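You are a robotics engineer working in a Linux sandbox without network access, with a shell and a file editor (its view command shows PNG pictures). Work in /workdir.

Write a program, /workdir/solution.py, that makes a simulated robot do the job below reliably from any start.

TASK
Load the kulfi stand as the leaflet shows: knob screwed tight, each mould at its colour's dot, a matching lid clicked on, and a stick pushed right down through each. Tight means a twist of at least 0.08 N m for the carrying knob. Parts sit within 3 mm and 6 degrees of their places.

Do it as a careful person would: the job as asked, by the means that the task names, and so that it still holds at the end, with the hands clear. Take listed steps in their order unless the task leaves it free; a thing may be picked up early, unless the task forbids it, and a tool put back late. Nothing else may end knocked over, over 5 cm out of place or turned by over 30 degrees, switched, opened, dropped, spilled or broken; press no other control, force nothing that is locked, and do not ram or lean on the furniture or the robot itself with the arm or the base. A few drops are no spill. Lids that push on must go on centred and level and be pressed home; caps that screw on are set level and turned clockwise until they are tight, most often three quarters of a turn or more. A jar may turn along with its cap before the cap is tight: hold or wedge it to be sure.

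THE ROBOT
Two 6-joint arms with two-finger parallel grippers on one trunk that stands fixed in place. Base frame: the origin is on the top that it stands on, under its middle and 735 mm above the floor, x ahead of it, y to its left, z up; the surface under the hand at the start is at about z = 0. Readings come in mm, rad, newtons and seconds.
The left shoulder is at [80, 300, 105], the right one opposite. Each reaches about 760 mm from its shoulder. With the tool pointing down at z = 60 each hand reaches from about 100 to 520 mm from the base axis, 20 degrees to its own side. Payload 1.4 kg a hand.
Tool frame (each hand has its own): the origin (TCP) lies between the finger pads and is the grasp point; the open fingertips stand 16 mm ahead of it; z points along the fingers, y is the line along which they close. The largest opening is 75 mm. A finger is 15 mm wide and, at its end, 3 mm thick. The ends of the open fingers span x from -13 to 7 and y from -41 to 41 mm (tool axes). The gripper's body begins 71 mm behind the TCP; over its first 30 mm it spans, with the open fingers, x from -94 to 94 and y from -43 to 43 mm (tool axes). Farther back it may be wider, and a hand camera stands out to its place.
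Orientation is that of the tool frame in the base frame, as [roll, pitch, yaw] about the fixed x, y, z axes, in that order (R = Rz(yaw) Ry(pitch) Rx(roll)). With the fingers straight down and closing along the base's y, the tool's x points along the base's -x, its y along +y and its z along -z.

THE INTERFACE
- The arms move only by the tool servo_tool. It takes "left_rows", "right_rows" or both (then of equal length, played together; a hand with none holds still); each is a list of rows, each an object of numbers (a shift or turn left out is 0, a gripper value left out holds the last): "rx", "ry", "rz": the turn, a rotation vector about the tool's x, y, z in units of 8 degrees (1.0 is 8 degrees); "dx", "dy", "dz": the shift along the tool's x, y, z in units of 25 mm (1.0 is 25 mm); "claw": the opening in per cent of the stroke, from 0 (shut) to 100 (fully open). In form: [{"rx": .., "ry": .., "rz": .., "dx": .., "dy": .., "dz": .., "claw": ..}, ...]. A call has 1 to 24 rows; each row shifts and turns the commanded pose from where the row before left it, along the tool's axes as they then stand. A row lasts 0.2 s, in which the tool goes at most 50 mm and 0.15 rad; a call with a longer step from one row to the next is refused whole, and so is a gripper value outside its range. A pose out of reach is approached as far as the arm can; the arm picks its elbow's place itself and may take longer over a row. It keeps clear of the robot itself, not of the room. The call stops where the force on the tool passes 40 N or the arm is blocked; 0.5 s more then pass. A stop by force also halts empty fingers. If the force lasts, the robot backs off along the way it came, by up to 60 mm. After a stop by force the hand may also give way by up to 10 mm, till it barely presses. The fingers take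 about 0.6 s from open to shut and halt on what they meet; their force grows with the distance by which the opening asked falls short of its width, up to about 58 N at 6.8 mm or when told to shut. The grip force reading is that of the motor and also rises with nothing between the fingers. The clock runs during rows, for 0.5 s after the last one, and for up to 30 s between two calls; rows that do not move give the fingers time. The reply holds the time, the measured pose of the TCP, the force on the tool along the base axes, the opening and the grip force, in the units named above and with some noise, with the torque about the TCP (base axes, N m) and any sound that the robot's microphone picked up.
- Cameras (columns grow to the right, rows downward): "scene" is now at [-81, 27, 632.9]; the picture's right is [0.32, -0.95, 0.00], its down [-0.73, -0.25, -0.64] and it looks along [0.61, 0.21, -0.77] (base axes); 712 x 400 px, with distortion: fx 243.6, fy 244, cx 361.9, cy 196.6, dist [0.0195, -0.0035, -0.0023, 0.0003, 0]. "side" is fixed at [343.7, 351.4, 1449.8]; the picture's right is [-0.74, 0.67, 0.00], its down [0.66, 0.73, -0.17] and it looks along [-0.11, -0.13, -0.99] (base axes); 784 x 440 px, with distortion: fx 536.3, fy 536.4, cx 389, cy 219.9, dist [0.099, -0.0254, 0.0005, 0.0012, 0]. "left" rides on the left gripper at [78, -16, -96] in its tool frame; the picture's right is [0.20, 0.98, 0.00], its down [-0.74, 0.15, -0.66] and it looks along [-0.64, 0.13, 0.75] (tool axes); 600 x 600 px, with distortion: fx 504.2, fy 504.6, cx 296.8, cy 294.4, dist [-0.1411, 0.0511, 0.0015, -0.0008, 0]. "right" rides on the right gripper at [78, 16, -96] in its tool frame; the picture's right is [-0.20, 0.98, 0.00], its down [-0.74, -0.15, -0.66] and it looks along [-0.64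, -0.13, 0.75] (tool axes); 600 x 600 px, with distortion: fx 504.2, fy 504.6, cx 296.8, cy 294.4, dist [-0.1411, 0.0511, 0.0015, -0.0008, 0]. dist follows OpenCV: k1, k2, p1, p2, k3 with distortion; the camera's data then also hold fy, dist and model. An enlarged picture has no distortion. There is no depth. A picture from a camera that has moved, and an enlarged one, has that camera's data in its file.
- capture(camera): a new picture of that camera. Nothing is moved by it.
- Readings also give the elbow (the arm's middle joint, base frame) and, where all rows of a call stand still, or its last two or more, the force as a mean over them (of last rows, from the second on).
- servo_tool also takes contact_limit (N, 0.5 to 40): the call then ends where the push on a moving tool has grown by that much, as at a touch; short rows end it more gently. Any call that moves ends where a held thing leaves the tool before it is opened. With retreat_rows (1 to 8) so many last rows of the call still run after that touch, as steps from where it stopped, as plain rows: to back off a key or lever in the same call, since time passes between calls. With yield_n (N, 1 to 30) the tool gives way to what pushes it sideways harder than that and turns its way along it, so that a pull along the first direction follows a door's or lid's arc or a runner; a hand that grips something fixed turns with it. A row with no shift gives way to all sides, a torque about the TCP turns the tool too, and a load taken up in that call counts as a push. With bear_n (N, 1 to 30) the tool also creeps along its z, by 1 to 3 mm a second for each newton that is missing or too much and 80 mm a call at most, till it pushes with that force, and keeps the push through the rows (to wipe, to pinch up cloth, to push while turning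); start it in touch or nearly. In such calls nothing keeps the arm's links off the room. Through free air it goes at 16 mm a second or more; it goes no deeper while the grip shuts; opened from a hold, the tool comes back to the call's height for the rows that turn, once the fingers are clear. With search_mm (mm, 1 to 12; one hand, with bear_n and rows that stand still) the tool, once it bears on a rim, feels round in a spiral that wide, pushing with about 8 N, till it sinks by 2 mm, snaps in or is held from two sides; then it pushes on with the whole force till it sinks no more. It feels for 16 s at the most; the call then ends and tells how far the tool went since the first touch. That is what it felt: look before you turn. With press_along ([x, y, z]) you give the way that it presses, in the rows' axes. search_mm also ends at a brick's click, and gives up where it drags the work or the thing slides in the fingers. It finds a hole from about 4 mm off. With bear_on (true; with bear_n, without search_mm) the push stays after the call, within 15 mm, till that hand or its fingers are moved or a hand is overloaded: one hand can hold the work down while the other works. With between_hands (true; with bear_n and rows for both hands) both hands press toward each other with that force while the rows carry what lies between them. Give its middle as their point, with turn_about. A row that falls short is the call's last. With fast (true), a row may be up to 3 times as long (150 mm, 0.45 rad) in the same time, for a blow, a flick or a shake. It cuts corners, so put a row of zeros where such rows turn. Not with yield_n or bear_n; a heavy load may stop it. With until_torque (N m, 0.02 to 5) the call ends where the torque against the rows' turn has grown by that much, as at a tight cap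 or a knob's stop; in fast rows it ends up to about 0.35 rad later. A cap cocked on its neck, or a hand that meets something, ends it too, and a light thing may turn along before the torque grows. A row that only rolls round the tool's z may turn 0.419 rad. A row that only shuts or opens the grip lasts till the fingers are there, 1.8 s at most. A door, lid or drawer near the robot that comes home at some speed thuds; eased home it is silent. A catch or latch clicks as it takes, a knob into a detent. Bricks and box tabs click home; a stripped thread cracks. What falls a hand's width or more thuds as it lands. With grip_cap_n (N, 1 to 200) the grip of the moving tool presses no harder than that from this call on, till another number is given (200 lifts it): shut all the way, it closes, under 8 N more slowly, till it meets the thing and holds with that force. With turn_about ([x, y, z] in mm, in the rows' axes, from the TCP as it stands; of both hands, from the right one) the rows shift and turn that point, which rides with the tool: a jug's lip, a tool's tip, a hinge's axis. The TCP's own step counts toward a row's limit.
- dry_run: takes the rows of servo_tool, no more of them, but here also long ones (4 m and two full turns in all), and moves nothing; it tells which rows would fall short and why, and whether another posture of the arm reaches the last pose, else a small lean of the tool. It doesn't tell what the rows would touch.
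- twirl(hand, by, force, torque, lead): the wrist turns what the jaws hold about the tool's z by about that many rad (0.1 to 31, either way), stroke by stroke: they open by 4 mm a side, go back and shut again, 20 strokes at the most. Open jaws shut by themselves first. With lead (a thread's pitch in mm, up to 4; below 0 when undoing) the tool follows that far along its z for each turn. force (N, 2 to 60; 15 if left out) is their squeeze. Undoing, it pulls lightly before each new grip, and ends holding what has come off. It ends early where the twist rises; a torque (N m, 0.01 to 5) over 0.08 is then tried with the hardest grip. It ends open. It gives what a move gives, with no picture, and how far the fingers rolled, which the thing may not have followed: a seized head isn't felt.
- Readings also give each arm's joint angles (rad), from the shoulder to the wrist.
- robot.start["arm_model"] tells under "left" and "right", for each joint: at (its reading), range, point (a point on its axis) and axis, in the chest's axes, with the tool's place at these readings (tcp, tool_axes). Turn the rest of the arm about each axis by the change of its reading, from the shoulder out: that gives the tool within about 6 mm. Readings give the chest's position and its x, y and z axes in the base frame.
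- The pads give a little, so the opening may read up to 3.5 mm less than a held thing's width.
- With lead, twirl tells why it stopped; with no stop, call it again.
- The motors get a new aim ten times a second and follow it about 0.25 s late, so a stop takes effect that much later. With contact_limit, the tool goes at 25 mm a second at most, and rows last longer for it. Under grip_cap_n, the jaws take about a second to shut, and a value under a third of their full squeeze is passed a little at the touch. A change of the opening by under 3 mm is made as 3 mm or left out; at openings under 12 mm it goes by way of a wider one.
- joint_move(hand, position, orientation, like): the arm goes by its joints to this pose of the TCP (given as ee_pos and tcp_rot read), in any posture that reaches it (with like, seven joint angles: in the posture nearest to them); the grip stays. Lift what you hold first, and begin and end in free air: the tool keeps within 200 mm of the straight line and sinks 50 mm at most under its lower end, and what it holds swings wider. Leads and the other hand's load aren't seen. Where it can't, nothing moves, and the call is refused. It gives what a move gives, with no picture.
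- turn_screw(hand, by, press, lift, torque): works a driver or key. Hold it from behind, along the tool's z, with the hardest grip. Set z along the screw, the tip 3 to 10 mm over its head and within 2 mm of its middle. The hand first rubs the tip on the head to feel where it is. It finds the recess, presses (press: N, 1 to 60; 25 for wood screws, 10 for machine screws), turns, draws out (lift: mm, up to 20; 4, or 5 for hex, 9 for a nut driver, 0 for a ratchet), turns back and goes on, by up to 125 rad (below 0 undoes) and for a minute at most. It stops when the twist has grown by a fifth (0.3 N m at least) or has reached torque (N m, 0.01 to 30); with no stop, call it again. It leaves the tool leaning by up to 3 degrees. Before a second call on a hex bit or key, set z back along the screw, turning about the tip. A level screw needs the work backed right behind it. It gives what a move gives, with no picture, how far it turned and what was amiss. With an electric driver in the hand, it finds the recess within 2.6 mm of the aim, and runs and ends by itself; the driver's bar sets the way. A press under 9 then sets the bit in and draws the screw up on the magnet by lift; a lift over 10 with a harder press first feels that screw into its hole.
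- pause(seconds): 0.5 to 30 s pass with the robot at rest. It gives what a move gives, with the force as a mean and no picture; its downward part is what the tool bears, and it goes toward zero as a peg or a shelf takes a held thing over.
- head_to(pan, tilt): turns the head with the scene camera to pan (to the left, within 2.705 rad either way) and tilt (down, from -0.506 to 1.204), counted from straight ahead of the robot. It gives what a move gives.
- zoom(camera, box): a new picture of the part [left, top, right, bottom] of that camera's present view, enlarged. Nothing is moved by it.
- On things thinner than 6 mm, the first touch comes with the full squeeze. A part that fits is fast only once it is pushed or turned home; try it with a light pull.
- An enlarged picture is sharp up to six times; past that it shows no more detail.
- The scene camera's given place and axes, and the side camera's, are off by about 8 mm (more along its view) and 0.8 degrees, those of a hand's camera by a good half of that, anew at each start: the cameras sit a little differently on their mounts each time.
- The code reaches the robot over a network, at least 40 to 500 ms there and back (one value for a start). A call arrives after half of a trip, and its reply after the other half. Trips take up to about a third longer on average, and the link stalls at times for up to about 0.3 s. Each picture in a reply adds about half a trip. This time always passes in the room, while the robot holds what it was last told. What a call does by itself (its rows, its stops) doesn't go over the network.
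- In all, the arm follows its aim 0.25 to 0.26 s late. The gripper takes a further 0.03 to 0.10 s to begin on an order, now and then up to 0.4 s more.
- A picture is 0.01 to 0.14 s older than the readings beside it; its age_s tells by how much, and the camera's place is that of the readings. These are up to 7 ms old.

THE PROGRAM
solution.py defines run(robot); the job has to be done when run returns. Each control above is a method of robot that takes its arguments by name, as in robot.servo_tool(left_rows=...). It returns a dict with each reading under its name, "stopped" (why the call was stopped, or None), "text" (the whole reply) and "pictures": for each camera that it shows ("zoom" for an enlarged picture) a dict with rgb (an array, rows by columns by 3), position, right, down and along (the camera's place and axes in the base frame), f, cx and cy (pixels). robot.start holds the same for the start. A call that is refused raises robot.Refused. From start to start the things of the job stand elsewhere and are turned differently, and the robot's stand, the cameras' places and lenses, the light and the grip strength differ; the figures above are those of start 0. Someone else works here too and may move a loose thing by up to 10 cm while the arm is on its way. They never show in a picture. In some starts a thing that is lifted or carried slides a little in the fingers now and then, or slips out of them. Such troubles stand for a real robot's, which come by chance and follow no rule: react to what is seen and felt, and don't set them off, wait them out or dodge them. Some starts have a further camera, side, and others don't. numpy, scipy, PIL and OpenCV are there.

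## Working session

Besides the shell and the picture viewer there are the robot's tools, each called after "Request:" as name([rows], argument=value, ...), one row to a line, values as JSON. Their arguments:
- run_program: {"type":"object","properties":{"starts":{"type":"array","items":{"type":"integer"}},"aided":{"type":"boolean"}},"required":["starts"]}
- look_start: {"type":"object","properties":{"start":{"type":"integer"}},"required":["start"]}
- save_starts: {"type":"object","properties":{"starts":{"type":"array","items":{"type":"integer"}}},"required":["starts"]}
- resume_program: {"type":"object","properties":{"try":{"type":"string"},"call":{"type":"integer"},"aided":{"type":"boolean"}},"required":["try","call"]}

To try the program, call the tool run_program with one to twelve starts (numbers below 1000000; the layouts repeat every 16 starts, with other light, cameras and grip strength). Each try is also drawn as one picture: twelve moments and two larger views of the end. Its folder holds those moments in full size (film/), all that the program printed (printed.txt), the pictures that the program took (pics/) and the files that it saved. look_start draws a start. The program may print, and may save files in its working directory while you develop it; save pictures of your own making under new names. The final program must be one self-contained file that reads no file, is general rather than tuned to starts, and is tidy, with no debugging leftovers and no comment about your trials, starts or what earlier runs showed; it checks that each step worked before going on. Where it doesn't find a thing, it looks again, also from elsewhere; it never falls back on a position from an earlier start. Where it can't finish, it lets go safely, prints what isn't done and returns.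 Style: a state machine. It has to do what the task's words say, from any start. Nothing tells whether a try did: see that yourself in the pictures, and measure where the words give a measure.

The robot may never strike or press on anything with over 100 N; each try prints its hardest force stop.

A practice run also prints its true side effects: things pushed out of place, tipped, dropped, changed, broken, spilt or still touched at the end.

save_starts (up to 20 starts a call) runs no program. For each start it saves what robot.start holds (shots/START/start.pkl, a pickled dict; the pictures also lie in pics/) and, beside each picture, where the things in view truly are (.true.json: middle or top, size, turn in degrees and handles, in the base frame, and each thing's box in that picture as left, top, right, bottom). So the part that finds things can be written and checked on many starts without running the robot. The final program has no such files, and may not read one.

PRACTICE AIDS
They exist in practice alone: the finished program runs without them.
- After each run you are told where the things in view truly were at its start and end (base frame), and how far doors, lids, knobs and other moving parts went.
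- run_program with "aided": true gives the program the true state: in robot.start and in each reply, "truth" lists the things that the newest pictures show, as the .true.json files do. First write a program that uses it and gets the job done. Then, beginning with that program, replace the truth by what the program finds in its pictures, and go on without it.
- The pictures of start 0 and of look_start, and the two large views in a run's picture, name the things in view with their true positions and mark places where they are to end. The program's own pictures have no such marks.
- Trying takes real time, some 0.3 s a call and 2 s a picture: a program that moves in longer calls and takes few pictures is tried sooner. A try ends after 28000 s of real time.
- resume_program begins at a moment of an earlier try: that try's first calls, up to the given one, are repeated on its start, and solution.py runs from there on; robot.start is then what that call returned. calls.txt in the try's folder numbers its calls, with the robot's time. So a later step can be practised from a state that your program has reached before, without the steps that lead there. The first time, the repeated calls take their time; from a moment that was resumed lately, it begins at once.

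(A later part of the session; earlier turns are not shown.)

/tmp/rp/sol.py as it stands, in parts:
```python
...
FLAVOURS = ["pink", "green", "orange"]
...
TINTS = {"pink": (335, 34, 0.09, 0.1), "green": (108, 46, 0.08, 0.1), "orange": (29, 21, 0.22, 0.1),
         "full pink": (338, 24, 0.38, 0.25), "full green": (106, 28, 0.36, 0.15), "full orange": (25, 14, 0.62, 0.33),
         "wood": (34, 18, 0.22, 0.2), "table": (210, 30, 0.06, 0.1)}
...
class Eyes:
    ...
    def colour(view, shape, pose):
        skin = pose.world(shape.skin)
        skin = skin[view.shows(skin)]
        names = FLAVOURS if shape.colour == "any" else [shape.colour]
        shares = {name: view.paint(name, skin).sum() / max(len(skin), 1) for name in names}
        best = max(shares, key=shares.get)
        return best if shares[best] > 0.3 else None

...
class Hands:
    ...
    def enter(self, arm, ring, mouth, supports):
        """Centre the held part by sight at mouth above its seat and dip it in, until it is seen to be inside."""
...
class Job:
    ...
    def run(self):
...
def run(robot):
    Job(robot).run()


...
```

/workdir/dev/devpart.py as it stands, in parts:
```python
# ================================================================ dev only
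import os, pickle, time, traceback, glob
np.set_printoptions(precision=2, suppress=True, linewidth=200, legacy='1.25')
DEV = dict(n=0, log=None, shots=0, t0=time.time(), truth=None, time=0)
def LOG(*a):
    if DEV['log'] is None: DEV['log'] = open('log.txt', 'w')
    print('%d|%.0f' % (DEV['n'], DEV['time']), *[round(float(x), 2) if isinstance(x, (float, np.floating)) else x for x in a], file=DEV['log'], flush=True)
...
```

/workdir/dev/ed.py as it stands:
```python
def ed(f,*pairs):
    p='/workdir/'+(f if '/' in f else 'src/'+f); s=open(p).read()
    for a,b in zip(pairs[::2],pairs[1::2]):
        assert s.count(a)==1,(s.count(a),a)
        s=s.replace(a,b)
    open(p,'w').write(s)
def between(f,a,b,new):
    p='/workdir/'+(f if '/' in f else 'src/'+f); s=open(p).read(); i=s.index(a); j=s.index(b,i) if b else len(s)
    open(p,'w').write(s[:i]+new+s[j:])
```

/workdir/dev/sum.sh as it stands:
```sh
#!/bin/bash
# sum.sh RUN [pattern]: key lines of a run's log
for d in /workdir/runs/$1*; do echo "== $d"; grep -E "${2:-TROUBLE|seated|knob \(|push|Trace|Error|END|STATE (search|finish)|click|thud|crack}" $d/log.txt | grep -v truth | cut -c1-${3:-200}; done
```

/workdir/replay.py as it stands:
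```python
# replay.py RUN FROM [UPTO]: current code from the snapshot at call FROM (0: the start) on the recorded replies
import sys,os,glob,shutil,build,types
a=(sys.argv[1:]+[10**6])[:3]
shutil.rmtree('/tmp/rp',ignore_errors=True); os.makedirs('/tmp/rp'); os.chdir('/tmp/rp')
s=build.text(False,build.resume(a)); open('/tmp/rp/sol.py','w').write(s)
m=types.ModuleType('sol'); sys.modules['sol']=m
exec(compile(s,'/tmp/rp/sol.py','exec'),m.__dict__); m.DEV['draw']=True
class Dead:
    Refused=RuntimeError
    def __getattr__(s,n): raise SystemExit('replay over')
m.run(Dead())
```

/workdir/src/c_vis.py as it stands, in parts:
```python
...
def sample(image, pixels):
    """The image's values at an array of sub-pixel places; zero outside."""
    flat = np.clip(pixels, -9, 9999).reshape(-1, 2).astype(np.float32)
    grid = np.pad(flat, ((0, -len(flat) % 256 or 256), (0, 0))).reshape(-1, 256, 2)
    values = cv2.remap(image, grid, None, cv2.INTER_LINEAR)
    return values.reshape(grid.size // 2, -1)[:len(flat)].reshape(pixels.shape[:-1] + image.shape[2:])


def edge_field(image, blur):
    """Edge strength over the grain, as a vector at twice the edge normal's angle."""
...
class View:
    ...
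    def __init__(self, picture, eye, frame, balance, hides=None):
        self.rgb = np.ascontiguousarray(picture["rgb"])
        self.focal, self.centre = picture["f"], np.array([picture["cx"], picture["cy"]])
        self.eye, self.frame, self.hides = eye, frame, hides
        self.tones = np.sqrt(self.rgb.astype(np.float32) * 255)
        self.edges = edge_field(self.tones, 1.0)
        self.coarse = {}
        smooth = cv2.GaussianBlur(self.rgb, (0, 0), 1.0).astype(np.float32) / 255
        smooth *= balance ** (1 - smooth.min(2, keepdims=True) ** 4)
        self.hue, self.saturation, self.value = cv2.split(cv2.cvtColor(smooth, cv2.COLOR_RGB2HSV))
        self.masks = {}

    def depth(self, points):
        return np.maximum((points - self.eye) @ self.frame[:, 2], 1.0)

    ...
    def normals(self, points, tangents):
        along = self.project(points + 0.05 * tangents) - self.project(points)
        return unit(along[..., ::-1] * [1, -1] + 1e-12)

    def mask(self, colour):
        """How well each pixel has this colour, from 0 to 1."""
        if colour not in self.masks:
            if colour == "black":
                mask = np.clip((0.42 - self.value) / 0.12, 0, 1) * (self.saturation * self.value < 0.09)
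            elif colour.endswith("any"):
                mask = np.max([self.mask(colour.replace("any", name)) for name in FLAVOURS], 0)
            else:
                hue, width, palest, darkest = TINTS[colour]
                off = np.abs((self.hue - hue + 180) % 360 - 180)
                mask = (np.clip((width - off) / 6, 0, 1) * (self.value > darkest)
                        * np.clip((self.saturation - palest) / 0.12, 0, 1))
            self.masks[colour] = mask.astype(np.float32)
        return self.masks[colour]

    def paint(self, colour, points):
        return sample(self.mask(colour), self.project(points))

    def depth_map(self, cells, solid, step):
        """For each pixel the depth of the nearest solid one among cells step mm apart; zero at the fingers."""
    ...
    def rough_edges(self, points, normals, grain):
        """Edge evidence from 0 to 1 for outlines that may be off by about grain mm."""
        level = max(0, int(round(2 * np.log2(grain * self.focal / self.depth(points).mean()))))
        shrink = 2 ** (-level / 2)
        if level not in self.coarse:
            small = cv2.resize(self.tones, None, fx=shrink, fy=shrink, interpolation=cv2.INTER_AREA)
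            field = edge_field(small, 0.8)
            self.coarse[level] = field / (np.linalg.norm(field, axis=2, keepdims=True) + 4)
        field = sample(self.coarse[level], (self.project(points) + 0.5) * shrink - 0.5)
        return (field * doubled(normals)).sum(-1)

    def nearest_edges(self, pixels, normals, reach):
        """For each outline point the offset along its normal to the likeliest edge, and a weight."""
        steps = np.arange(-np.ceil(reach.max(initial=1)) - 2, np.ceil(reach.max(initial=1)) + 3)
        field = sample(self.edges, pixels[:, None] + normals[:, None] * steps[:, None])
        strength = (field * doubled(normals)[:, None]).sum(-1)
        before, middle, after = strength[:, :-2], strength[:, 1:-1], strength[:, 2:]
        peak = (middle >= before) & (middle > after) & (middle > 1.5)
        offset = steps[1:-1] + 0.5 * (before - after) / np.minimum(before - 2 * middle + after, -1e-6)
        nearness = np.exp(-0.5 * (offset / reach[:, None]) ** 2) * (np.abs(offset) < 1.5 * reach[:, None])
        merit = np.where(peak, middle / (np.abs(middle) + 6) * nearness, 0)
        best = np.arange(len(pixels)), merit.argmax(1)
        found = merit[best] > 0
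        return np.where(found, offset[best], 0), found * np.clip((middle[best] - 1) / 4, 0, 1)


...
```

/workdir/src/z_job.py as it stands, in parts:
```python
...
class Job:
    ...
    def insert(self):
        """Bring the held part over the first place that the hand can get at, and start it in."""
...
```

View /tmp/a.png

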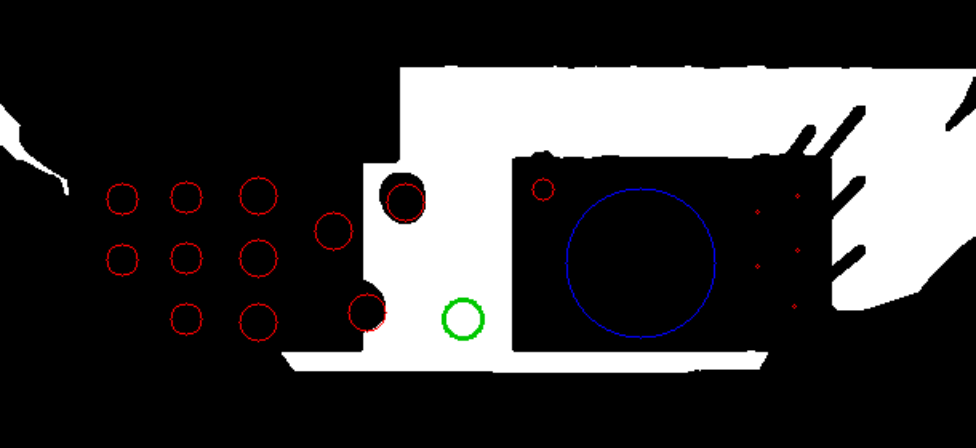

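```bash
cd /workdir; python3 - <<'EOF'
import subprocess,resource
subprocess.run('python3 replay.py 025_start22 0 100 >/dev/null 2>&1',shell=True)
print(resource.getrusage(resource.RUSAGE_CHILDREN).ru_maxrss/1000,'MB', resource.getrusage(resource.RUSAGE_CHILDREN).ru_utime)
EOF
tail -3 /tmp/rp/log.txt | cut -c1-200; grep -E "TROUBLE|ERROR" /tmp/rp/log.txt
```

```text
842.092 MB 92.921393
88|202 see orange mould False sup 0.0 [161.45 508.49  12.53] lean 1.32 d [ 0.1  -0.03  0.01]
88|202 see discover orange mould 3 sup 0.72 [161.37 508.51  12.51] lean 1.3
89|216    servo l 12  [92.3, 526.4, 176.2] F [1.5, 5.4, 4.6] T [-0.18, 0.14, 0.11] o 74.9 0.1  
```

```bash
cd /workdir; python3 - <<'EOF'
import cv2,glob
print({cv2.imread(f).shape for f in sorted(glob.glob('runs/025_start22/pics/0[0-6]*_zoom.png'))})
EOF
sed -i 's/^def LOG(\*a):$/def LOG(*a):\n    if a and a[0] in ("STATE", "calib n"): a = (*a, "rss", int(open("\/proc\/self\/statm").read().split()[1]) \/\/ 250, "peak", resource.getrusage(0).ru_maxrss \/\/ 1000, "cpu", int(time.process_time()))/; s/^import os, pickle, time, traceback, glob/import os, pickle, time, traceback, glob, resource/' dev/devpart.py; python3 replay.py 025_start22 0 90 >/dev/null 2>&1; grep -oE "^[0-9]+\|[0-9]+ (STATE [a-z]+|calib)|rss.*" /tmp/rp/log.txt | paste - -
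```

```text
{(398, 712, 3), (600, 600, 3)}
0|0 STATE survey	rss 113 peak 113 cpu 0
10|14 calib	rss 139 peak 142 cpu 1
14|14 STATE calibrate	rss 250 peak 252 cpu 6
35|65 calib	rss 269 peak 269 cpu 9
35|65 STATE inventory	rss 238 peak 269 cpu 9
39|72 calib	rss 249 peak 269 cpu 10
42|76 calib	rss 264 peak 269 cpu 11
45|82 calib	rss 287 peak 287 cpu 12
48|87 calib	rss 302 peak 301 cpu 13
51|92 calib	rss 317 peak 317 cpu 14
54|97 calib	rss 338 peak 338 cpu 14
57|100 calib	rss 355 peak 355 cpu 15
61|110 calib	rss 369 peak 369 cpu 15
65|121 calib	rss 382 peak 382 cpu 16
68|126 calib	rss 395 peak 394 cpu 17
71|132 calib	rss 411 peak 411 cpu 17
74|137 calib	rss 424 peak 424 cpu 18
77|141 calib	rss 440 peak 439 cpu 18
77|141 calib	rss 440 peak 439 cpu 18
77|141 STATE search	rss 626 peak 626 cpu 59
```

```bash
cd /workdir; python3 - <<'EOF'
import sys; sys.path.insert(0,'dev')
from ed import *
between('c_vis.py','        self.tones = np.sqrt','    def depth(self','''        self.balance, self.masks, self.coarse = balance, {}, {}
        self.edges = (edge_field(self.tones(), 1.0) * 32).astype(np.int16)

    def tones(self):
        return np.sqrt(self.rgb.astype(np.float32) * 255)

''')
between('c_vis.py','        if colour not in self.masks:','    def paint(self','''        if colour.endswith("any"):
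            return np.max([self.mask(colour.replace("any", name)) for name in FLAVOURS], 0)
        if colour not in self.masks:
            smooth = cv2.GaussianBlur(self.rgb, (0, 0), 1.0).astype(np.float32) / 255
            smooth *= self.balance.astype(np.float32) ** (1 - np.minimum.reduce(cv2.split(smooth))[..., None] ** 4)
            hue, saturation, value = cv2.split(cv2.cvtColor(smooth, cv2.COLOR_RGB2HSV))
            masks = {"black": np.clip((0.42 - value) / 0.12, 0, 1) * (saturation * value < 0.09)}
            for name, (middle, width, palest, darkest) in TINTS.items():
                off = np.abs(np.abs(np.abs(hue - middle) - 180) - 180)
                masks[name] = np.clip((width - off) / 6, 0, 1) * np.clip((saturation - palest) / 0.12, 0, 1) * (value > darkest)
            self.masks = {name: (mask * 255).astype(np.uint8) for name, mask in masks.items()}
        return self.masks[colour] / np.float32(255)

''')
ed('c_vis.py','cv2.resize(self.tones, None','cv2.resize(self.tones(), None',
'field = sample(self.edges, pixels[:, None] + normals[:, None] * steps[:, None])','field = sample(self.edges, pixels[:, None] + normals[:, None] * steps[:, None]) / 32')
EOF
grep -n "\.hue\|\.saturation\|\.value\|\.tones" src/*.py; grep -n "mask(\|paint(" src/*.py | wc -l; python3 replay.py 025_start22 0 90 >/dev/null 2>&1; grep -oE "^[0-9]+\|[0-9]+ (STATE [a-z]+|calib)|rss.*" /tmp/rp/log.txt | paste - - | tail -12; grep -E "ERROR|TROUBLE|part " /tmp/rp/log.txt | wc -l
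```

```text
src/c_vis.py:54:        self.edges = (edge_field(self.tones(), 1.0) * 32).astype(np.int16)
src/c_vis.py:117:            small = cv2.resize(self.tones(), None, fx=shrink, fy=shrink, interpolation=cv2.INTER_AREA)
src/f_cal.py:89:        LOG('calib n', len(self.sightings), 'rms', np.sqrt(np.mean(misses(solution.x)[bounds[-1]:] ** 2)), 'stand', feet[-1], *[np.r_[e[:9] / DEG, e[9:]].round(1) if len(e) > 6 else '' for e in errors.values()], 'levels', feet[:-1, 2].round(1))  #dev
12
48|87 calib	rss 206 peak 205 cpu 14
51|92 calib	rss 214 peak 214 cpu 15
54|97 calib	rss 216 peak 216 cpu 15
57|100 calib	rss 218 peak 224 cpu 16
61|110 calib	rss 212 peak 229 cpu 17
65|121 calib	rss 212 peak 229 cpu 17
68|126 calib	rss 239 peak 239 cpu 18
71|132 calib	rss 242 peak 242 cpu 18
74|137 calib	rss 242 peak 242 cpu 19
77|141 calib	rss 246 peak 246 cpu 19
77|141 calib	rss 246 peak 246 cpu 20
77|141 STATE search	rss 314 peak 344 cpu 58
17
```

Request:
run_program(starts=[32,33,35,37,38,40,41,42], aided=true)

```text
start 32: the program ran to its end; ended at 1926 s after 1105 calls; force stops 0; side effects: none; picture: runs/026_start32/film.png
truly, at the start (base frame, mm): pista kulfi mould middle [288.0, 505.0, 57.0], turned -90.0 degrees; bamboo stick middle [208.0, -285.0, 70.0], turned -90.0 degrees; mango kulfi mould middle [128.0, 431.0, 17.0], turned -101.0 degrees; bamboo stick middle [278.0, -285.0, 70.0], turned -90.0 degrees; rose kulfi mould middle [363.0, 505.0, 57.0], turned -90.0 degrees; bamboo stick middle [348.0, -285.0, 70.0], turned -90.0 degrees; pista kulfi mould middle [363.0, 425.0, 57.0], turned -90.0 degrees; bamboo stick middle [228.0, -335.0, 70.0], turned -90.0 degrees; mango kulfi mould middle [213.0, 505.0, 57.0], turned -90.0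 degrees; bamboo stick middle [298.0, -335.0, 70.0], turned -90.0 degrees; rose kulfi mould middle [288.0, 425.0, 57.0], turned -90.0 degrees; bamboo stick middle [368.0, -335.0, 70.0], turned -90.0 degrees; carrying knob middle [373.0, -20.0, 29.0], turned -90.0 degrees; mould lid middle [288.0, 250.0, 21.0], turned -90.0 degrees; mould lid middle [367.0, 335.0, 21.0], turned -90.0 degrees; mould lid middle [191.0, 323.0, 21.0], turned 2.0 degrees
truly, at the end (base frame, mm): pista kulfi mould middle [278.0, -205.0, 63.0], turned 179.0 degrees; bamboo stick middle [340.0, -107.0, 101.0], turned -34.0 degrees; mango kulfi mould middle [337.0, -174.0, 63.0], turned -116.0 degrees; bamboo stick middle [337.0, -174.0, 101.0], turned 16.0 degrees; rose kulfi mould middle [222.0, -169.0, 63.0], turned 174.0 degrees; bamboo stick middle [278.0, -205.0, 101.0], turned -14.0 degrees; pista kulfi mould middle [284.0, -73.0, 63.0], turned 173.0 degrees; bamboo stick middle [285.0, -73.0, 101.0], turned -49.0 degrees; mango kulfi mould middle [225.0, -103.0, 63.0], turned 79.0 degrees; bamboo stick middle [226.0, -104.0, 101.0], turned -28.0 degrees; rose kulfi mould middle [340.0, -108.0, 63.0], turned 103.0 degrees; bamboo stick middle [222.0, -170.0, 101.0], turned -33.0 degrees; carrying knob middle [281.0, -139.0, 147.0], turned -152.0 degrees; mould lid middle [278.0, -205.0, 107.0], turned -144.0 degrees; mould lid middle [225.0, -103.0, 107.0], turned 105.0 degrees; mould lid middle [340.0, -108.0, 107.0], turned 157.0 degrees
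fetch: the left arm comes too near the robot itself
fetch: the orange mould is not seen in the fingers
recover: the orange mould slipped out of the fingers
The kulfi stand is loaded.

start 33: the program ran to its end; ended at 1886 s after 1196 calls; force stops 0; side effects: none; picture: runs/026_start33/film.png
truly, at the start (base frame, mm): pista kulfi mould middle [288.0, 505.0, 57.0], turned -90.0 degrees; bamboo stick middle [208.0, -285.0, 70.0], turned -90.0 degrees; mango kulfi mould middle [213.0, 425.0, 57.0], turned -90.0 degrees; bamboo stick middle [278.0, -285.0, 70.0], turned -90.0 degrees; rose kulfi mould middle [363.0, 505.0, 57.0], turned -90.0 degrees; bamboo stick middle [348.0, -285.0, 70.0], turned -90.0 degrees; pista kulfi mould middle [363.0, 425.0, 57.0], turned -90.0 degrees; bamboo stick middle [228.0, -335.0, 70.0], turned -90.0 degrees; mango kulfi mould middle [123.0, 486.0, 16.0], turned -80.0 degrees; bamboo stick middle [298.0, -335.0, 70.0], turned -90.0 degrees; rose kulfi mould middle [288.0, 425.0, 57.0], turned -90.0 degrees; bamboo stick middle [368.0, -335.0, 70.0], turned -90.0 degrees; carrying knob middle [373.0, -20.0, 29.0], turned -90.0 degrees; mould lid middle [296.0, 200.0, 20.0], turned 51.0 degrees; mould lid middle [367.0, 335.0, 21.0], turned -90.0 degrees; mould lid middle [194.0, 335.0, 21.0], turned 22.0 degrees
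truly, at the end (base frame, mm): pista kulfi mould middle [280.0, -205.0, 63.0], turned -170.0 degrees; bamboo stick middle [340.0, -110.0, 101.0], turned -50.0 degrees; mango kulfi mould middle [226.0, -104.0, 63.0], turned 103.0 degrees; bamboo stick middle [337.0, -175.0, 101.0], turned 20.0 degrees; rose kulfi mould middle [341.0, -109.0, 63.0], turned 149.0 degrees; bamboo stick middle [280.0, -205.0, 101.0], turned 3.0 degrees; pista kulfi mould middle [285.0, -74.0, 63.0], turned -161.0 degrees; bamboo stick middle [285.0, -75.0, 101.0], turned 2.0 degrees; mango kulfi mould middle [337.0, -175.0, 63.0], turned -10.0 degrees; bamboo stick middle [226.0, -104.0, 101.0], turned -20.0 degrees; rose kulfi mould middle [222.0, -169.0, 63.0], turned -142.0 degrees; bamboo stick middle [222.0, -170.0, 101.0], turned -34.0 degrees; carrying knob middle [282.0, -139.0, 147.0], turned -101.0 degrees; mould lid middle [285.0, -74.0, 107.0], turned 124.0 degrees; mould lid middle [226.0, -104.0, 107.0], turned 110.0 degrees; mould lid middle [341.0, -109.0, 107.0], turned -167.0 degrees
insert: the pink mould slipped out of the fingers
fetch: the pink mould is not seen where it was
insert: the stand is not as it was
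insert: the stand is not as it was
insert: the stand is not as it was
check: the stand is not as it was
check: the stand is not as it was
check: the stand is not as it was
check: the stand is not as it was
check: the stand is not as it was
check: the stand is not as it was
check: the stand is not as it was
check: the stand is not as it was
check: the stand is not as it was
check: the stand is not as it was
check: the stand is not as it was
The kulfi stand is loaded.

start 35: the program ran to its end; ended at 1748 s after 1044 calls; force stops 0; side effects: none; picture: runs/026_start35/film.png
truly, at the start (base frame, mm): pista kulfi mould middle [288.0, 455.0, 57.0], turned -90.0 degrees; bamboo stick middle [208.0, -335.0, 70.0], turned -90.0 degrees; mango kulfi mould middle [213.0, 375.0, 57.0], turned -90.0 degrees; bamboo stick middle [278.0, -335.0, 70.0], turned -90.0 degrees; rose kulfi mould middle [363.0, 455.0, 57.0], turned -90.0 degrees; bamboo stick middle [348.0, -335.0, 70.0], turned -90.0 degrees; pista kulfi mould middle [363.0, 375.0, 57.0], turned -90.0 degrees; bamboo stick middle [228.0, -385.0, 70.0], turned -90.0 degrees; mango kulfi mould middle [213.0, 455.0, 57.0], turned -90.0 degrees; bamboo stick middle [298.0, -385.0, 70.0], turned -90.0 degrees; rose kulfi mould middle [288.0, 375.0, 57.0], turned -90.0 degrees; bamboo stick middle [368.0, -385.0, 70.0], turned -90.0 degrees; carrying knob middle [373.0, -70.0, 29.0], turned -90.0 degrees; mould lid middle [297.0, 146.0, 18.0], turned 88.0 degrees; mould lid middle [367.0, 285.0, 21.0], turned -90.0 degrees; mould lid middle [186.0, 299.0, 21.0], turned 162.0 degrees
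truly, at the end (base frame, mm): pista kulfi mould middle [280.0, -255.0, 63.0], turned 172.0 degrees; bamboo stick middle [340.0, -157.0, 101.0], turned -36.0 degrees; mango kulfi mould middle [337.0, -223.0, 63.0], turned 13.0 degrees; bamboo stick middle [282.0, -122.0, 101.0], turned 18.0 degrees; rose kulfi mould middle [223.0, -220.0, 63.0], turned 126.0 degrees; bamboo stick middle [225.0, -154.0, 101.0], turned -61.0 degrees; pista kulfi mould middle [283.0, -122.0, 63.0], turned 179.0 degrees; bamboo stick middle [338.0, -223.0, 101.0], turned -52.0 degrees; mango kulfi mould middle [226.0, -153.0, 63.0], turned 60.0 degrees; bamboo stick middle [279.0, -255.0, 101.0], turned -60.0 degrees; rose kulfi mould middle [339.0, -157.0, 63.0], turned 118.0 degrees; bamboo stick middle [222.0, -220.0, 101.0], turned -47.0 degrees; carrying knob middle [281.0, -189.0, 147.0], turned -107.0 degrees; mould lid middle [283.0, -122.0, 107.0], turned 90.0 degrees; mould lid middle [226.0, -153.0, 107.0], turned 112.0 degrees; mould lid middle [223.0, -220.0, 107.0], turned 107.0 degrees
The kulfi stand is loaded.

start 37: the program ran to its end; ended at 1430 s after 998 calls; force stops 0; side effects: none; picture: runs/026_start37/film.png
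truly, at the start (base frame, mm): pista kulfi mould middle [257.0, 451.0, 57.0], turned -88.0 degrees; bamboo stick middle [208.0, -335.0, 70.0], turned -90.0 degrees; mango kulfi mould middle [185.0, 369.0, 57.0], turned -88.0 degrees; bamboo stick middle [278.0, -335.0, 70.0], turned -90.0 degrees; rose kulfi mould middle [332.0, 453.0, 57.0], turned -88.0 degrees; bamboo stick middle [348.0, -335.0, 70.0], turned -90.0 degrees; pista kulfi mould middle [335.0, 373.0, 57.0], turned -88.0 degrees; bamboo stick middle [228.0, -385.0, 70.0], turned -90.0 degrees; mango kulfi mould middle [182.0, 449.0, 57.0], turned -88.0 degrees; bamboo stick middle [298.0, -385.0, 70.0], turned -90.0 degrees; rose kulfi mould middle [260.0, 371.0, 57.0], turned -88.0 degrees; bamboo stick middle [368.0, -385.0, 70.0], turned -90.0 degrees; carrying knob middle [373.0, -70.0, 29.0], turned -90.0 degrees; mould lid middle [247.0, 144.0, 19.0], turned -71.0 degrees; mould lid middle [342.0, 283.0, 21.0], turned -88.0 degrees; mould lid middle [184.0, 279.0, 21.0], turned -88.0 degrees
truly, at the end (base frame, mm): pista kulfi mould middle [282.0, -255.0, 63.0], turned 167.0 degrees; bamboo stick middle [341.0, -156.0, 101.0], turned -32.0 degrees; mango kulfi mould middle [340.0, -223.0, 63.0], turned 29.0 degrees; bamboo stick middle [285.0, -123.0, 101.0], turned 9.0 degrees; rose kulfi mould middle [226.0, -220.0, 63.0], turned 127.0 degrees; bamboo stick middle [227.0, -155.0, 101.0], turned -63.0 degrees; pista kulfi mould middle [285.0, -123.0, 63.0], turned -172.0 degrees; bamboo stick middle [339.0, -223.0, 101.0], turned -54.0 degrees; mango kulfi mould middle [226.0, -155.0, 63.0], turned 55.0 degrees; bamboo stick middle [282.0, -255.0, 101.0], turned -57.0 degrees; rose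 kulfi mould middle [341.0, -157.0, 63.0], turned 121.0 degrees; bamboo stick middle [226.0, -221.0, 101.0], turned -44.0 degrees; carrying knob middle [283.0, -189.0, 147.0], turned -98.0 degrees; mould lid middle [285.0, -123.0, 107.0], turned 5.0 degrees; mould lid middle [226.0, -155.0, 107.0], turned 119.0 degrees; mould lid middle [341.0, -157.0, 107.0], turned 105.0 degrees
The kulfi stand is loaded.

start 38: the program ran to its end; ended at 1889 s after 1182 calls; force stops 0; side effects: none; picture: runs/026_start38/film.png
truly, at the start (base frame, mm): pista kulfi mould middle [238.0, 505.0, 57.0], turned -90.0 degrees; bamboo stick middle [158.0, -285.0, 70.0], turned -90.0 degrees; mango kulfi mould middle [163.0, 425.0, 57.0], turned -90.0 degrees; bamboo stick middle [228.0, -285.0, 70.0], turned -90.0 degrees; rose kulfi mould middle [313.0, 505.0, 57.0], turned -90.0 degrees; bamboo stick middle [298.0, -285.0, 70.0], turned -90.0 degrees; pista kulfi mould middle [313.0, 425.0, 57.0], turned -90.0 degrees; bamboo stick middle [178.0, -335.0, 70.0], turned -90.0 degrees; mango kulfi mould middle [163.0, 505.0, 57.0], turned -90.0 degrees; bamboo stick middle [248.0, -335.0, 70.0], turned -90.0 degrees; rose kulfi mould middle [238.0, 425.0, 57.0], turned -90.0 degrees; bamboo stick middle [318.0, -335.0, 70.0], turned -90.0 degrees; carrying knob middle [323.0, -20.0, 29.0], turned -90.0 degrees; mould lid middle [272.0, 241.0, 21.0], turned -179.0 degrees; mould lid middle [317.0, 335.0, 21.0], turned -90.0 degrees; mould lid middle [159.0, 335.0, 21.0], turned -90.0 degrees
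truly, at the end (base frame, mm): pista kulfi mould middle [231.0, -205.0, 63.0], turned 176.0 degrees; bamboo stick middle [290.0, -109.0, 101.0], turned -66.0 degrees; mango kulfi mould middle [289.0, -173.0, 63.0], turned -122.0 degrees; bamboo stick middle [288.0, -174.0, 101.0], turned 19.0 degrees; rose kulfi mould middle [174.0, -171.0, 63.0], turned 143.0 degrees; bamboo stick middle [230.0, -206.0, 101.0], turned -6.0 degrees; pista kulfi mould middle [234.0, -73.0, 63.0], turned -179.0 degrees; bamboo stick middle [234.0, -74.0, 101.0], turned 26.0 degrees; mango kulfi mould middle [176.0, -105.0, 63.0], turned 70.0 degrees; bamboo stick middle [176.0, -105.0, 101.0], turned -4.0 degrees; rose kulfi mould middle [291.0, -108.0, 63.0], turned 96.0 degrees; bamboo stick middle [173.0, -172.0, 101.0], turned -61.0 degrees; carrying knob middle [232.0, -139.0, 147.0], turned -113.0 degrees; mould lid middle [231.0, -205.0, 107.0], turned 126.0 degrees; mould lid middle [176.0, -105.0, 107.0], turned 104.0 degrees; mould lid middle [291.0, -108.0, 107.0], turned 33.0 degrees
fetch: the pink lid is not seen where it was
The kulfi stand is loaded.

start 40: the program ran to its end; ended at 1734 s after 1154 calls; force stops 0; side effects: none; picture: runs/026_start40/film.png
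truly, at the start (base frame, mm): pista kulfi mould middle [284.0, 495.0, 57.0], turned -90.0 degrees; bamboo stick middle [208.0, -285.0, 70.0], turned -90.0 degrees; mango kulfi mould middle [209.0, 414.0, 57.0], turned -90.0 degrees; bamboo stick middle [278.0, -285.0, 70.0], turned -90.0 degrees; rose kulfi mould middle [359.0, 496.0, 57.0], turned -90.0 degrees; bamboo stick middle [348.0, -285.0, 70.0], turned -90.0 degrees; pista kulfi mould middle [359.0, 416.0, 57.0], turned -90.0 degrees; bamboo stick middle [228.0, -335.0, 70.0], turned -90.0 degrees; mango kulfi mould middle [209.0, 494.0, 57.0], turned -90.0 degrees; bamboo stick middle [298.0, -335.0, 70.0], turned -90.0 degrees; rose kulfi mould middle [284.0, 415.0, 57.0], turned -90.0 degrees; bamboo stick middle [368.0, -335.0, 70.0], turned -90.0 degrees; carrying knob middle [373.0, -20.0, 29.0], turned -90.0 degrees; mould lid middle [293.0, 211.0, 21.0], turned 173.0 degrees; mould lid middle [364.0, 326.0, 21.0], turned -90.0 degrees; mould lid middle [163.0, 338.0, 19.0], turned -71.0 degrees
truly, at the end (base frame, mm): pista kulfi mould middle [281.0, -206.0, 63.0], turned 158.0 degrees; bamboo stick middle [340.0, -107.0, 101.0], turned -39.0 degrees; mango kulfi mould middle [339.0, -172.0, 63.0], turned 43.0 degrees; bamboo stick middle [340.0, -173.0, 101.0], turned -1.0 degrees; rose kulfi mould middle [224.0, -173.0, 63.0], turned 158.0 degrees; bamboo stick middle [280.0, -206.0, 101.0], turned -74.0 degrees; pista kulfi mould middle [283.0, -73.0, 63.0], turned 113.0 degrees; bamboo stick middle [283.0, -73.0, 101.0], turned -12.0 degrees; mango kulfi mould middle [225.0, -107.0, 63.0], turned 85.0 degrees; bamboo stick middle [225.0, -107.0, 101.0], turned -31.0 degrees; rose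 kulfi mould middle [339.0, -107.0, 63.0], turned 105.0 degrees; bamboo stick middle [223.0, -173.0, 101.0], turned -40.0 degrees; carrying knob middle [282.0, -139.0, 147.0], turned -38.0 degrees; mould lid middle [283.0, -73.0, 107.0], turned 111.0 degrees; mould lid middle [225.0, -107.0, 107.0], turned 108.0 degrees; mould lid middle [224.0, -173.0, 107.0], turned 159.0 degrees
fetch: the right arm finds no free way
fetch: the right arm finds no free way
fetch: the right arm finds no free way
fetch: the right arm finds no free way
fetch: the right arm finds no free way
fetch: the right arm finds no free way
fetch: the right arm cannot reach
insert: the stand is not as it was
insert: the stand is not as it was
The kulfi stand is loaded.

start 41: the program ran to its end; ended at 1635 s after 1061 calls; force stops 0; side effects: none; picture: runs/026_start41/film.png
truly, at the start (base frame, mm): pista kulfi mould middle [288.0, 455.0, 57.0], turned -90.0 degrees; bamboo stick middle [208.0, -335.0, 70.0], turned -90.0 degrees; mango kulfi mould middle [213.0, 375.0, 57.0], turned -90.0 degrees; bamboo stick middle [278.0, -335.0, 70.0], turned -90.0 degrees; rose kulfi mould middle [363.0, 455.0, 57.0], turned -90.0 degrees; bamboo stick middle [348.0, -335.0, 70.0], turned -90.0 degrees; pista kulfi mould middle [363.0, 375.0, 57.0], turned -90.0 degrees; bamboo stick middle [228.0, -385.0, 70.0], turned -90.0 degrees; mango kulfi mould middle [127.0, 433.0, 16.0], turned 115.0 degrees; bamboo stick middle [298.0, -385.0, 70.0], turned -90.0 degrees; rose kulfi mould middle [288.0, 375.0, 57.0], turned -90.0 degrees; bamboo stick middle [368.0, -385.0, 70.0], turned -90.0 degrees; carrying knob middle [373.0, -70.0, 29.0], turned -90.0 degrees; mould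 lid middle [288.0, 200.0, 21.0], turned -90.0 degrees; mould lid middle [363.0, 307.0, 21.0], turned 80.0 degrees; mould lid middle [209.0, 285.0, 21.0], turned -90.0 degrees
truly, at the end (base frame, mm): pista kulfi mould middle [284.0, -255.0, 63.0], turned 157.0 degrees; bamboo stick middle [341.0, -156.0, 101.0], turned -34.0 degrees; mango kulfi mould middle [226.0, -156.0, 63.0], turned 66.0 degrees; bamboo stick middle [283.0, -123.0, 101.0], turned -33.0 degrees; rose kulfi mould middle [226.0, -222.0, 63.0], turned 114.0 degrees; bamboo stick middle [227.0, -156.0, 101.0], turned -64.0 degrees; pista kulfi mould middle [284.0, -123.0, 63.0], turned -179.0 degrees; bamboo stick middle [341.0, -222.0, 101.0], turned -61.0 degrees; mango kulfi mould middle [340.0, -222.0, 63.0], turned -25.0 degrees; bamboo stick middle [285.0, -255.0, 101.0], turned -62.0 degrees; rose kulfi mould middle [340.0, -156.0, 63.0], turned 125.0 degrees; bamboo stick middle [227.0, -222.0, 101.0], turned -51.0 degrees; carrying knob middle [283.0, -189.0, 147.0], turned -106.0 degrees; mould lid middle [284.0, -123.0, 107.0], turned -148.0 degrees; mould lid middle [226.0, -156.0, 107.0], turned -154.0 degrees; mould lid middle [340.0, -156.0, 107.0], turned 102.0 degrees
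The kulfi stand is loaded.

start 42: the program ran to its end; ended at 1969 s after 1111 calls; force stops 0; side effects: none; picture: runs/026_start42/film.png
truly, at the start (base frame, mm): pista kulfi mould middle [288.0, 455.0, 57.0], turned -90.0 degrees; bamboo stick middle [208.0, -335.0, 70.0], turned -90.0 degrees; mango kulfi mould middle [213.0, 375.0, 57.0], turned -90.0 degrees; bamboo stick middle [278.0, -335.0, 70.0], turned -90.0 degrees; rose kulfi mould middle [363.0, 455.0, 57.0], turned -90.0 degrees; bamboo stick middle [348.0, -335.0, 70.0], turned -90.0 degrees; pista kulfi mould middle [363.0, 375.0, 57.0], turned -90.0 degrees; bamboo stick middle [228.0, -385.0, 70.0], turned -90.0 degrees; mango kulfi mould middle [127.0, 474.0, 16.0], turned -62.0 degrees; bamboo stick middle [298.0, -385.0, 70.0], turned -90.0 degrees; rose kulfi mould middle [288.0, 375.0, 57.0], turned -90.0 degrees; carrying knob middle [373.0, -70.0, 29.0], turned -90.0 degrees; mould lid middle [279.0, 184.0, 21.0], turned -70.0 degrees; mould lid middle [367.0, 285.0, 21.0], turned -90.0 degrees; mould lid middle [183.0, 311.0, 21.0], turned 175.0 degrees; mould lid middle [367.0, 200.0, 21.0], turned -90.0 degrees
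truly, at the end (base frame, mm): pista kulfi mould middle [278.0, -254.0, 63.0], turned 156.0 degrees; bamboo stick middle [341.0, -157.0, 101.0], turned -32.0 degrees; mango kulfi mould middle [337.0, -223.0, 63.0], turned 24.0 degrees; bamboo stick middle [286.0, -121.0, 101.0], turned 17.0 degrees; rose kulfi mould middle [223.0, -217.0, 63.0], turned 110.0 degrees; bamboo stick middle [277.0, -254.0, 101.0], turned -64.0 degrees; pista kulfi mould middle [286.0, -121.0, 63.0], turned -176.0 degrees; bamboo stick middle [337.0, -224.0, 101.0], turned -11.0 degrees; mango kulfi mould middle [226.0, -151.0, 63.0], turned -89.0 degrees; bamboo stick middle [226.0, -152.0, 101.0], turned -32.0 degrees; rose kulfi mould middle [341.0, -158.0, 63.0], turned 109.0 degrees; bamboo stick middle [223.0, -216.0, 101.0], turned -48.0 degrees; carrying knob middle [281.0, -188.0, 147.0], turned -101.0 degrees; mould lid middle [286.0, -121.0, 107.0], turned -126.0 degrees; mould lid middle [226.0, -151.0, 107.0], turned 109.0 degrees; mould lid middle [341.0, -158.0, 107.0], turned -17.0 degrees
fetch: the left arm finds no free way
fetch: the left arm comes too near the robot itself
The kulfi stand is loaded.
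```

```bash
cd /workdir; awk 'NR%8==1' /tmp/mon.txt | head -20; sort -k2 -n /tmp/mon.txt | tail -1; for d in runs/026_*; do echo $d $(tail -1 $d/log.txt) $(grep STATE $d/log.txt | tail -1 | grep -o "peak.*"); done; ls runs/026_start32 runs/026_start32/film; dev/sum.sh 026 "TROUBLE|ERROR" 120
```

```text
bash: line 234: setsid: command not found
bash: line 234: setsid: command not found
runs/026_start32 1105|1926 END real 1445.06 cpu 151.01 peak 340 cpu 151
runs/026_start33 1196|1886 END real 1456.48 cpu 178.6 peak 451 cpu 178
runs/026_start35 1044|1748 END real 1287.1 cpu 112.38 peak 319 cpu 112
runs/026_start37 998|1430 END real 1156.37 cpu 110.34 peak 316 cpu 110
runs/026_start38 1182|1889 END real 1594.71 cpu 382.78 peak 451 cpu 382
runs/026_start40 1154|1734 END real 1448.03 cpu 206.8 peak 338 cpu 206
runs/026_start41 1061|1635 END real 1284.96 cpu 124.66 peak 436 cpu 124
runs/026_start42 1111|1969 END real 1425.36 cpu 153.09 peak 318 cpu 153
runs/026_start32:
calls.txt
film
film.png
log.txt
pics
printed.txt
rec.pkl
sight.pkl
snaps
solution.py

runs/026_start32/film:
00_0s.png
01_57s.png
02_104s.png
03_198s.png
04_284s.png
05_471s.png
06_655s.png
07_949s.png
08_1110s.png
09_1367s.png
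10_1600s.png
11_1926s.png
== /workdir/runs/026_start32
247|549 TROUBLE the left arm comes too near the robot itself
463|918 TROUBLE the orange mould is not seen in the fingers
464|922 TROUBLE the orange mould slipped out of the fingers
== /workdir/runs/026_start33
306|596 TROUBLE the pink mould slipped out of the fingers
352|677 TROUBLE the pink mould is not seen where it was
1022|1629 TROUBLE the stand is not as it was
1036|1652 TROUBLE the stand is not as it was
1092|1726 TROUBLE the stand is not as it was
1155|1808 TROUBLE the stand is not as it was
1159|1815 TROUBLE the stand is not as it was
1163|1823 TROUBLE the stand is not as it was
1167|1830 TROUBLE the stand is not as it was
1171|1838 TROUBLE the stand is not as it was
1175|1845 TROUBLE the stand is not as it was
1179|1852 TROUBLE the stand is not as it was
1183|1860 TROUBLE the stand is not as it was
1187|1867 TROUBLE the stand is not as it was
1191|1875 TROUBLE the stand is not as it was
1195|1882 TROUBLE the stand is not as it was
== /workdir/runs/026_start35
== /workdir/runs/026_start37
== /workdir/runs/026_start38
643|1184 TROUBLE the pink lid is not seen where it was
== /workdir/runs/026_start40
535|902 TROUBLE the right arm finds no free way
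543|919 TROUBLE the right arm finds no free way
829|1294 TROUBLE the right arm finds no free way
837|1311 TROUBLE the right arm finds no free way
845|1328 TROUBLE the right arm finds no free way
853|1346 TROUBLE the right arm finds no free way
874|1383 TROUBLE the right arm cannot reach
1080|1636 TROUBLE the stand is not as it was
1093|1653 TROUBLE the stand is not as it was
== /workdir/runs/026_start41
== /workdir/runs/026_start42
234|523 TROUBLE the left arm finds no free way
256|571 TROUBLE the left arm comes too near the robot itself
```

View /workdir/runs/026_start33/film.png

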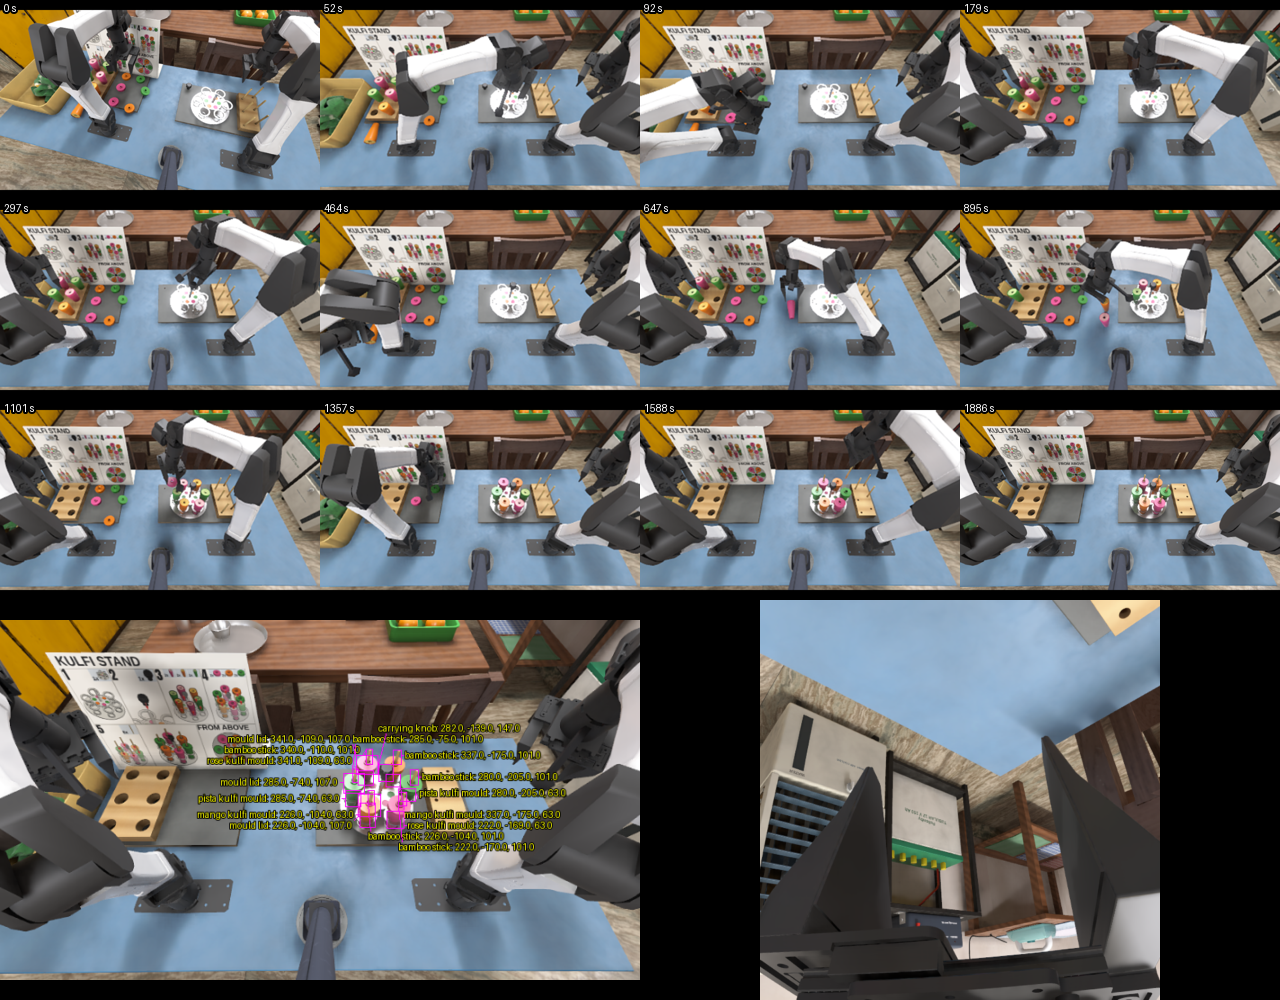

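```bash
cd /workdir; for r in 32 33 35 37 38 40 41 42; do echo -n "$r: "; grep "see register" runs/026_start$r/log.txt | awk '{for(i=1;i<=NF;i++) if($i=="sup") print $(i+1)}' | python3 -c "
import sys,numpy as np
v=np.array([float(x) for x in sys.stdin]); print(len(v),[round(float(np.median(c)),2) for c in np.array_split(v,10)],'min',v.min())"; done; awk -F'|' '$1>=1005 && $1<=1040' runs/026_start33/log.txt | grep -E "register|TROUBLE|lid" | cut -c1-150; python3 replay.py 026_start33 $(awk -F'|' '$1<1022 && /STATE insert/ {n=$1} END {print n}' runs/026_start33/log.txt) 1022 >/dev/null 2>&1; ls /tmp/rp/fits
```

```text
32: 135 [0.84, 0.55, 0.51, 0.55, 0.56, 0.53, 0.63, 0.61, 0.48, 0.45] min 0.39
33: 152 [0.81, 0.56, 0.5, 0.5, 0.52, 0.43, 0.6, 0.4, 0.42, 0.34] min 0.31
35: 130 [0.82, 0.64, 0.54, 0.58, 0.6, 0.52, 0.67, 0.71, 0.65, 0.5] min 0.4
37: 121 [0.8, 0.82, 0.61, 0.6, 0.59, 0.51, 0.51, 0.74, 0.52, 0.55] min 0.43
38: 133 [0.83, 0.48, 0.61, 0.55, 0.58, 0.56, 0.67, 0.67, 0.56, 0.53] min 0.4
40: 166 [0.79, 0.56, 0.46, 0.44, 0.5, 0.49, 0.54, 0.67, 0.44, 0.42] min 0.34
41: 127 [0.84, 0.84, 0.51, 0.6, 0.6, 0.55, 0.62, 0.76, 0.5, 0.48] min 0.43
42: 142 [0.77, 0.68, 0.55, 0.58, 0.49, 0.53, 0.56, 0.45, 0.49, 0.43] min 0.38
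1005|1607 see register yaw 0.36 sup 0.36 [-1.3  -0.24 -0.66] lean 0.0 d [-0.19  1.88 -0.65]
1022|1629 see register yaw -0.19 sup 0.35 [0.21 0.3  0.82] lean 0.02 d [-0.11 -0.46  0.75]
1022|1629 TROUBLE the stand is not as it was
1029|1644 see register yaw -0.26 sup 0.38 [-0.51 -1.72  3.66] lean 0.05 d [-1.07 -3.06  3.4 ]
1031|1646 see register yaw -0.33 sup 0.43 [ 1.31  0.5  -1.07] lean 0.02 d [ 0.5  -1.18 -1.16]
1033|1648 see register yaw -0.02 sup 0.4 [-0.31  0.04 -0.26] lean 0.02 d [-0.34  0.01 -0.22]
1033|1648 see orange lid True sup 0.83 [ 229.11 -104.79   99.46] lean 0.85 d [0.64 1.45 0.26]
1033|1648 see orange lid True sup 0.85 [ 228.98 -105.7    98.7 ] lean 0.48 d [ 0.55  0.59 -0.49]
1033|1648 see orange lid True sup 0.87 [ 228.33 -106.01   98.55] lean 0.12 d [-0.1   0.37 -0.65]
1033|1648 audit orange lid 3 (1.5778451335638803, 0.11640887575748238, 0.010303464515669608)
1033|1648 see green lid True sup 0.8 [ 280.57 -207.13   99.11] lean 0.16 d [0.9  0.98 0.53]
1033|1648 see green lid True sup 0.78 [ 280.45 -207.95   98.32] lean 0.34 d [ 0.76  0.14 -0.26]
1033|1648 see green lid True sup 0.83 [ 279.92 -207.89   98.41] lean 0.13 d [ 0.25  0.23 -0.17]
1033|1648 audit green lid 3 (1.181194877759247, 0.23634399906549675, 0.007711994958367165)
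1036|1652 see register yaw 0.22 sup 0.32 [-0.94  0.04  1.36] lean 0.01 d [-0.51  0.91  1.31]
1036|1652 TROUBLE the stand is not as it was
1021_001.jpg
1022_002.jpg
```

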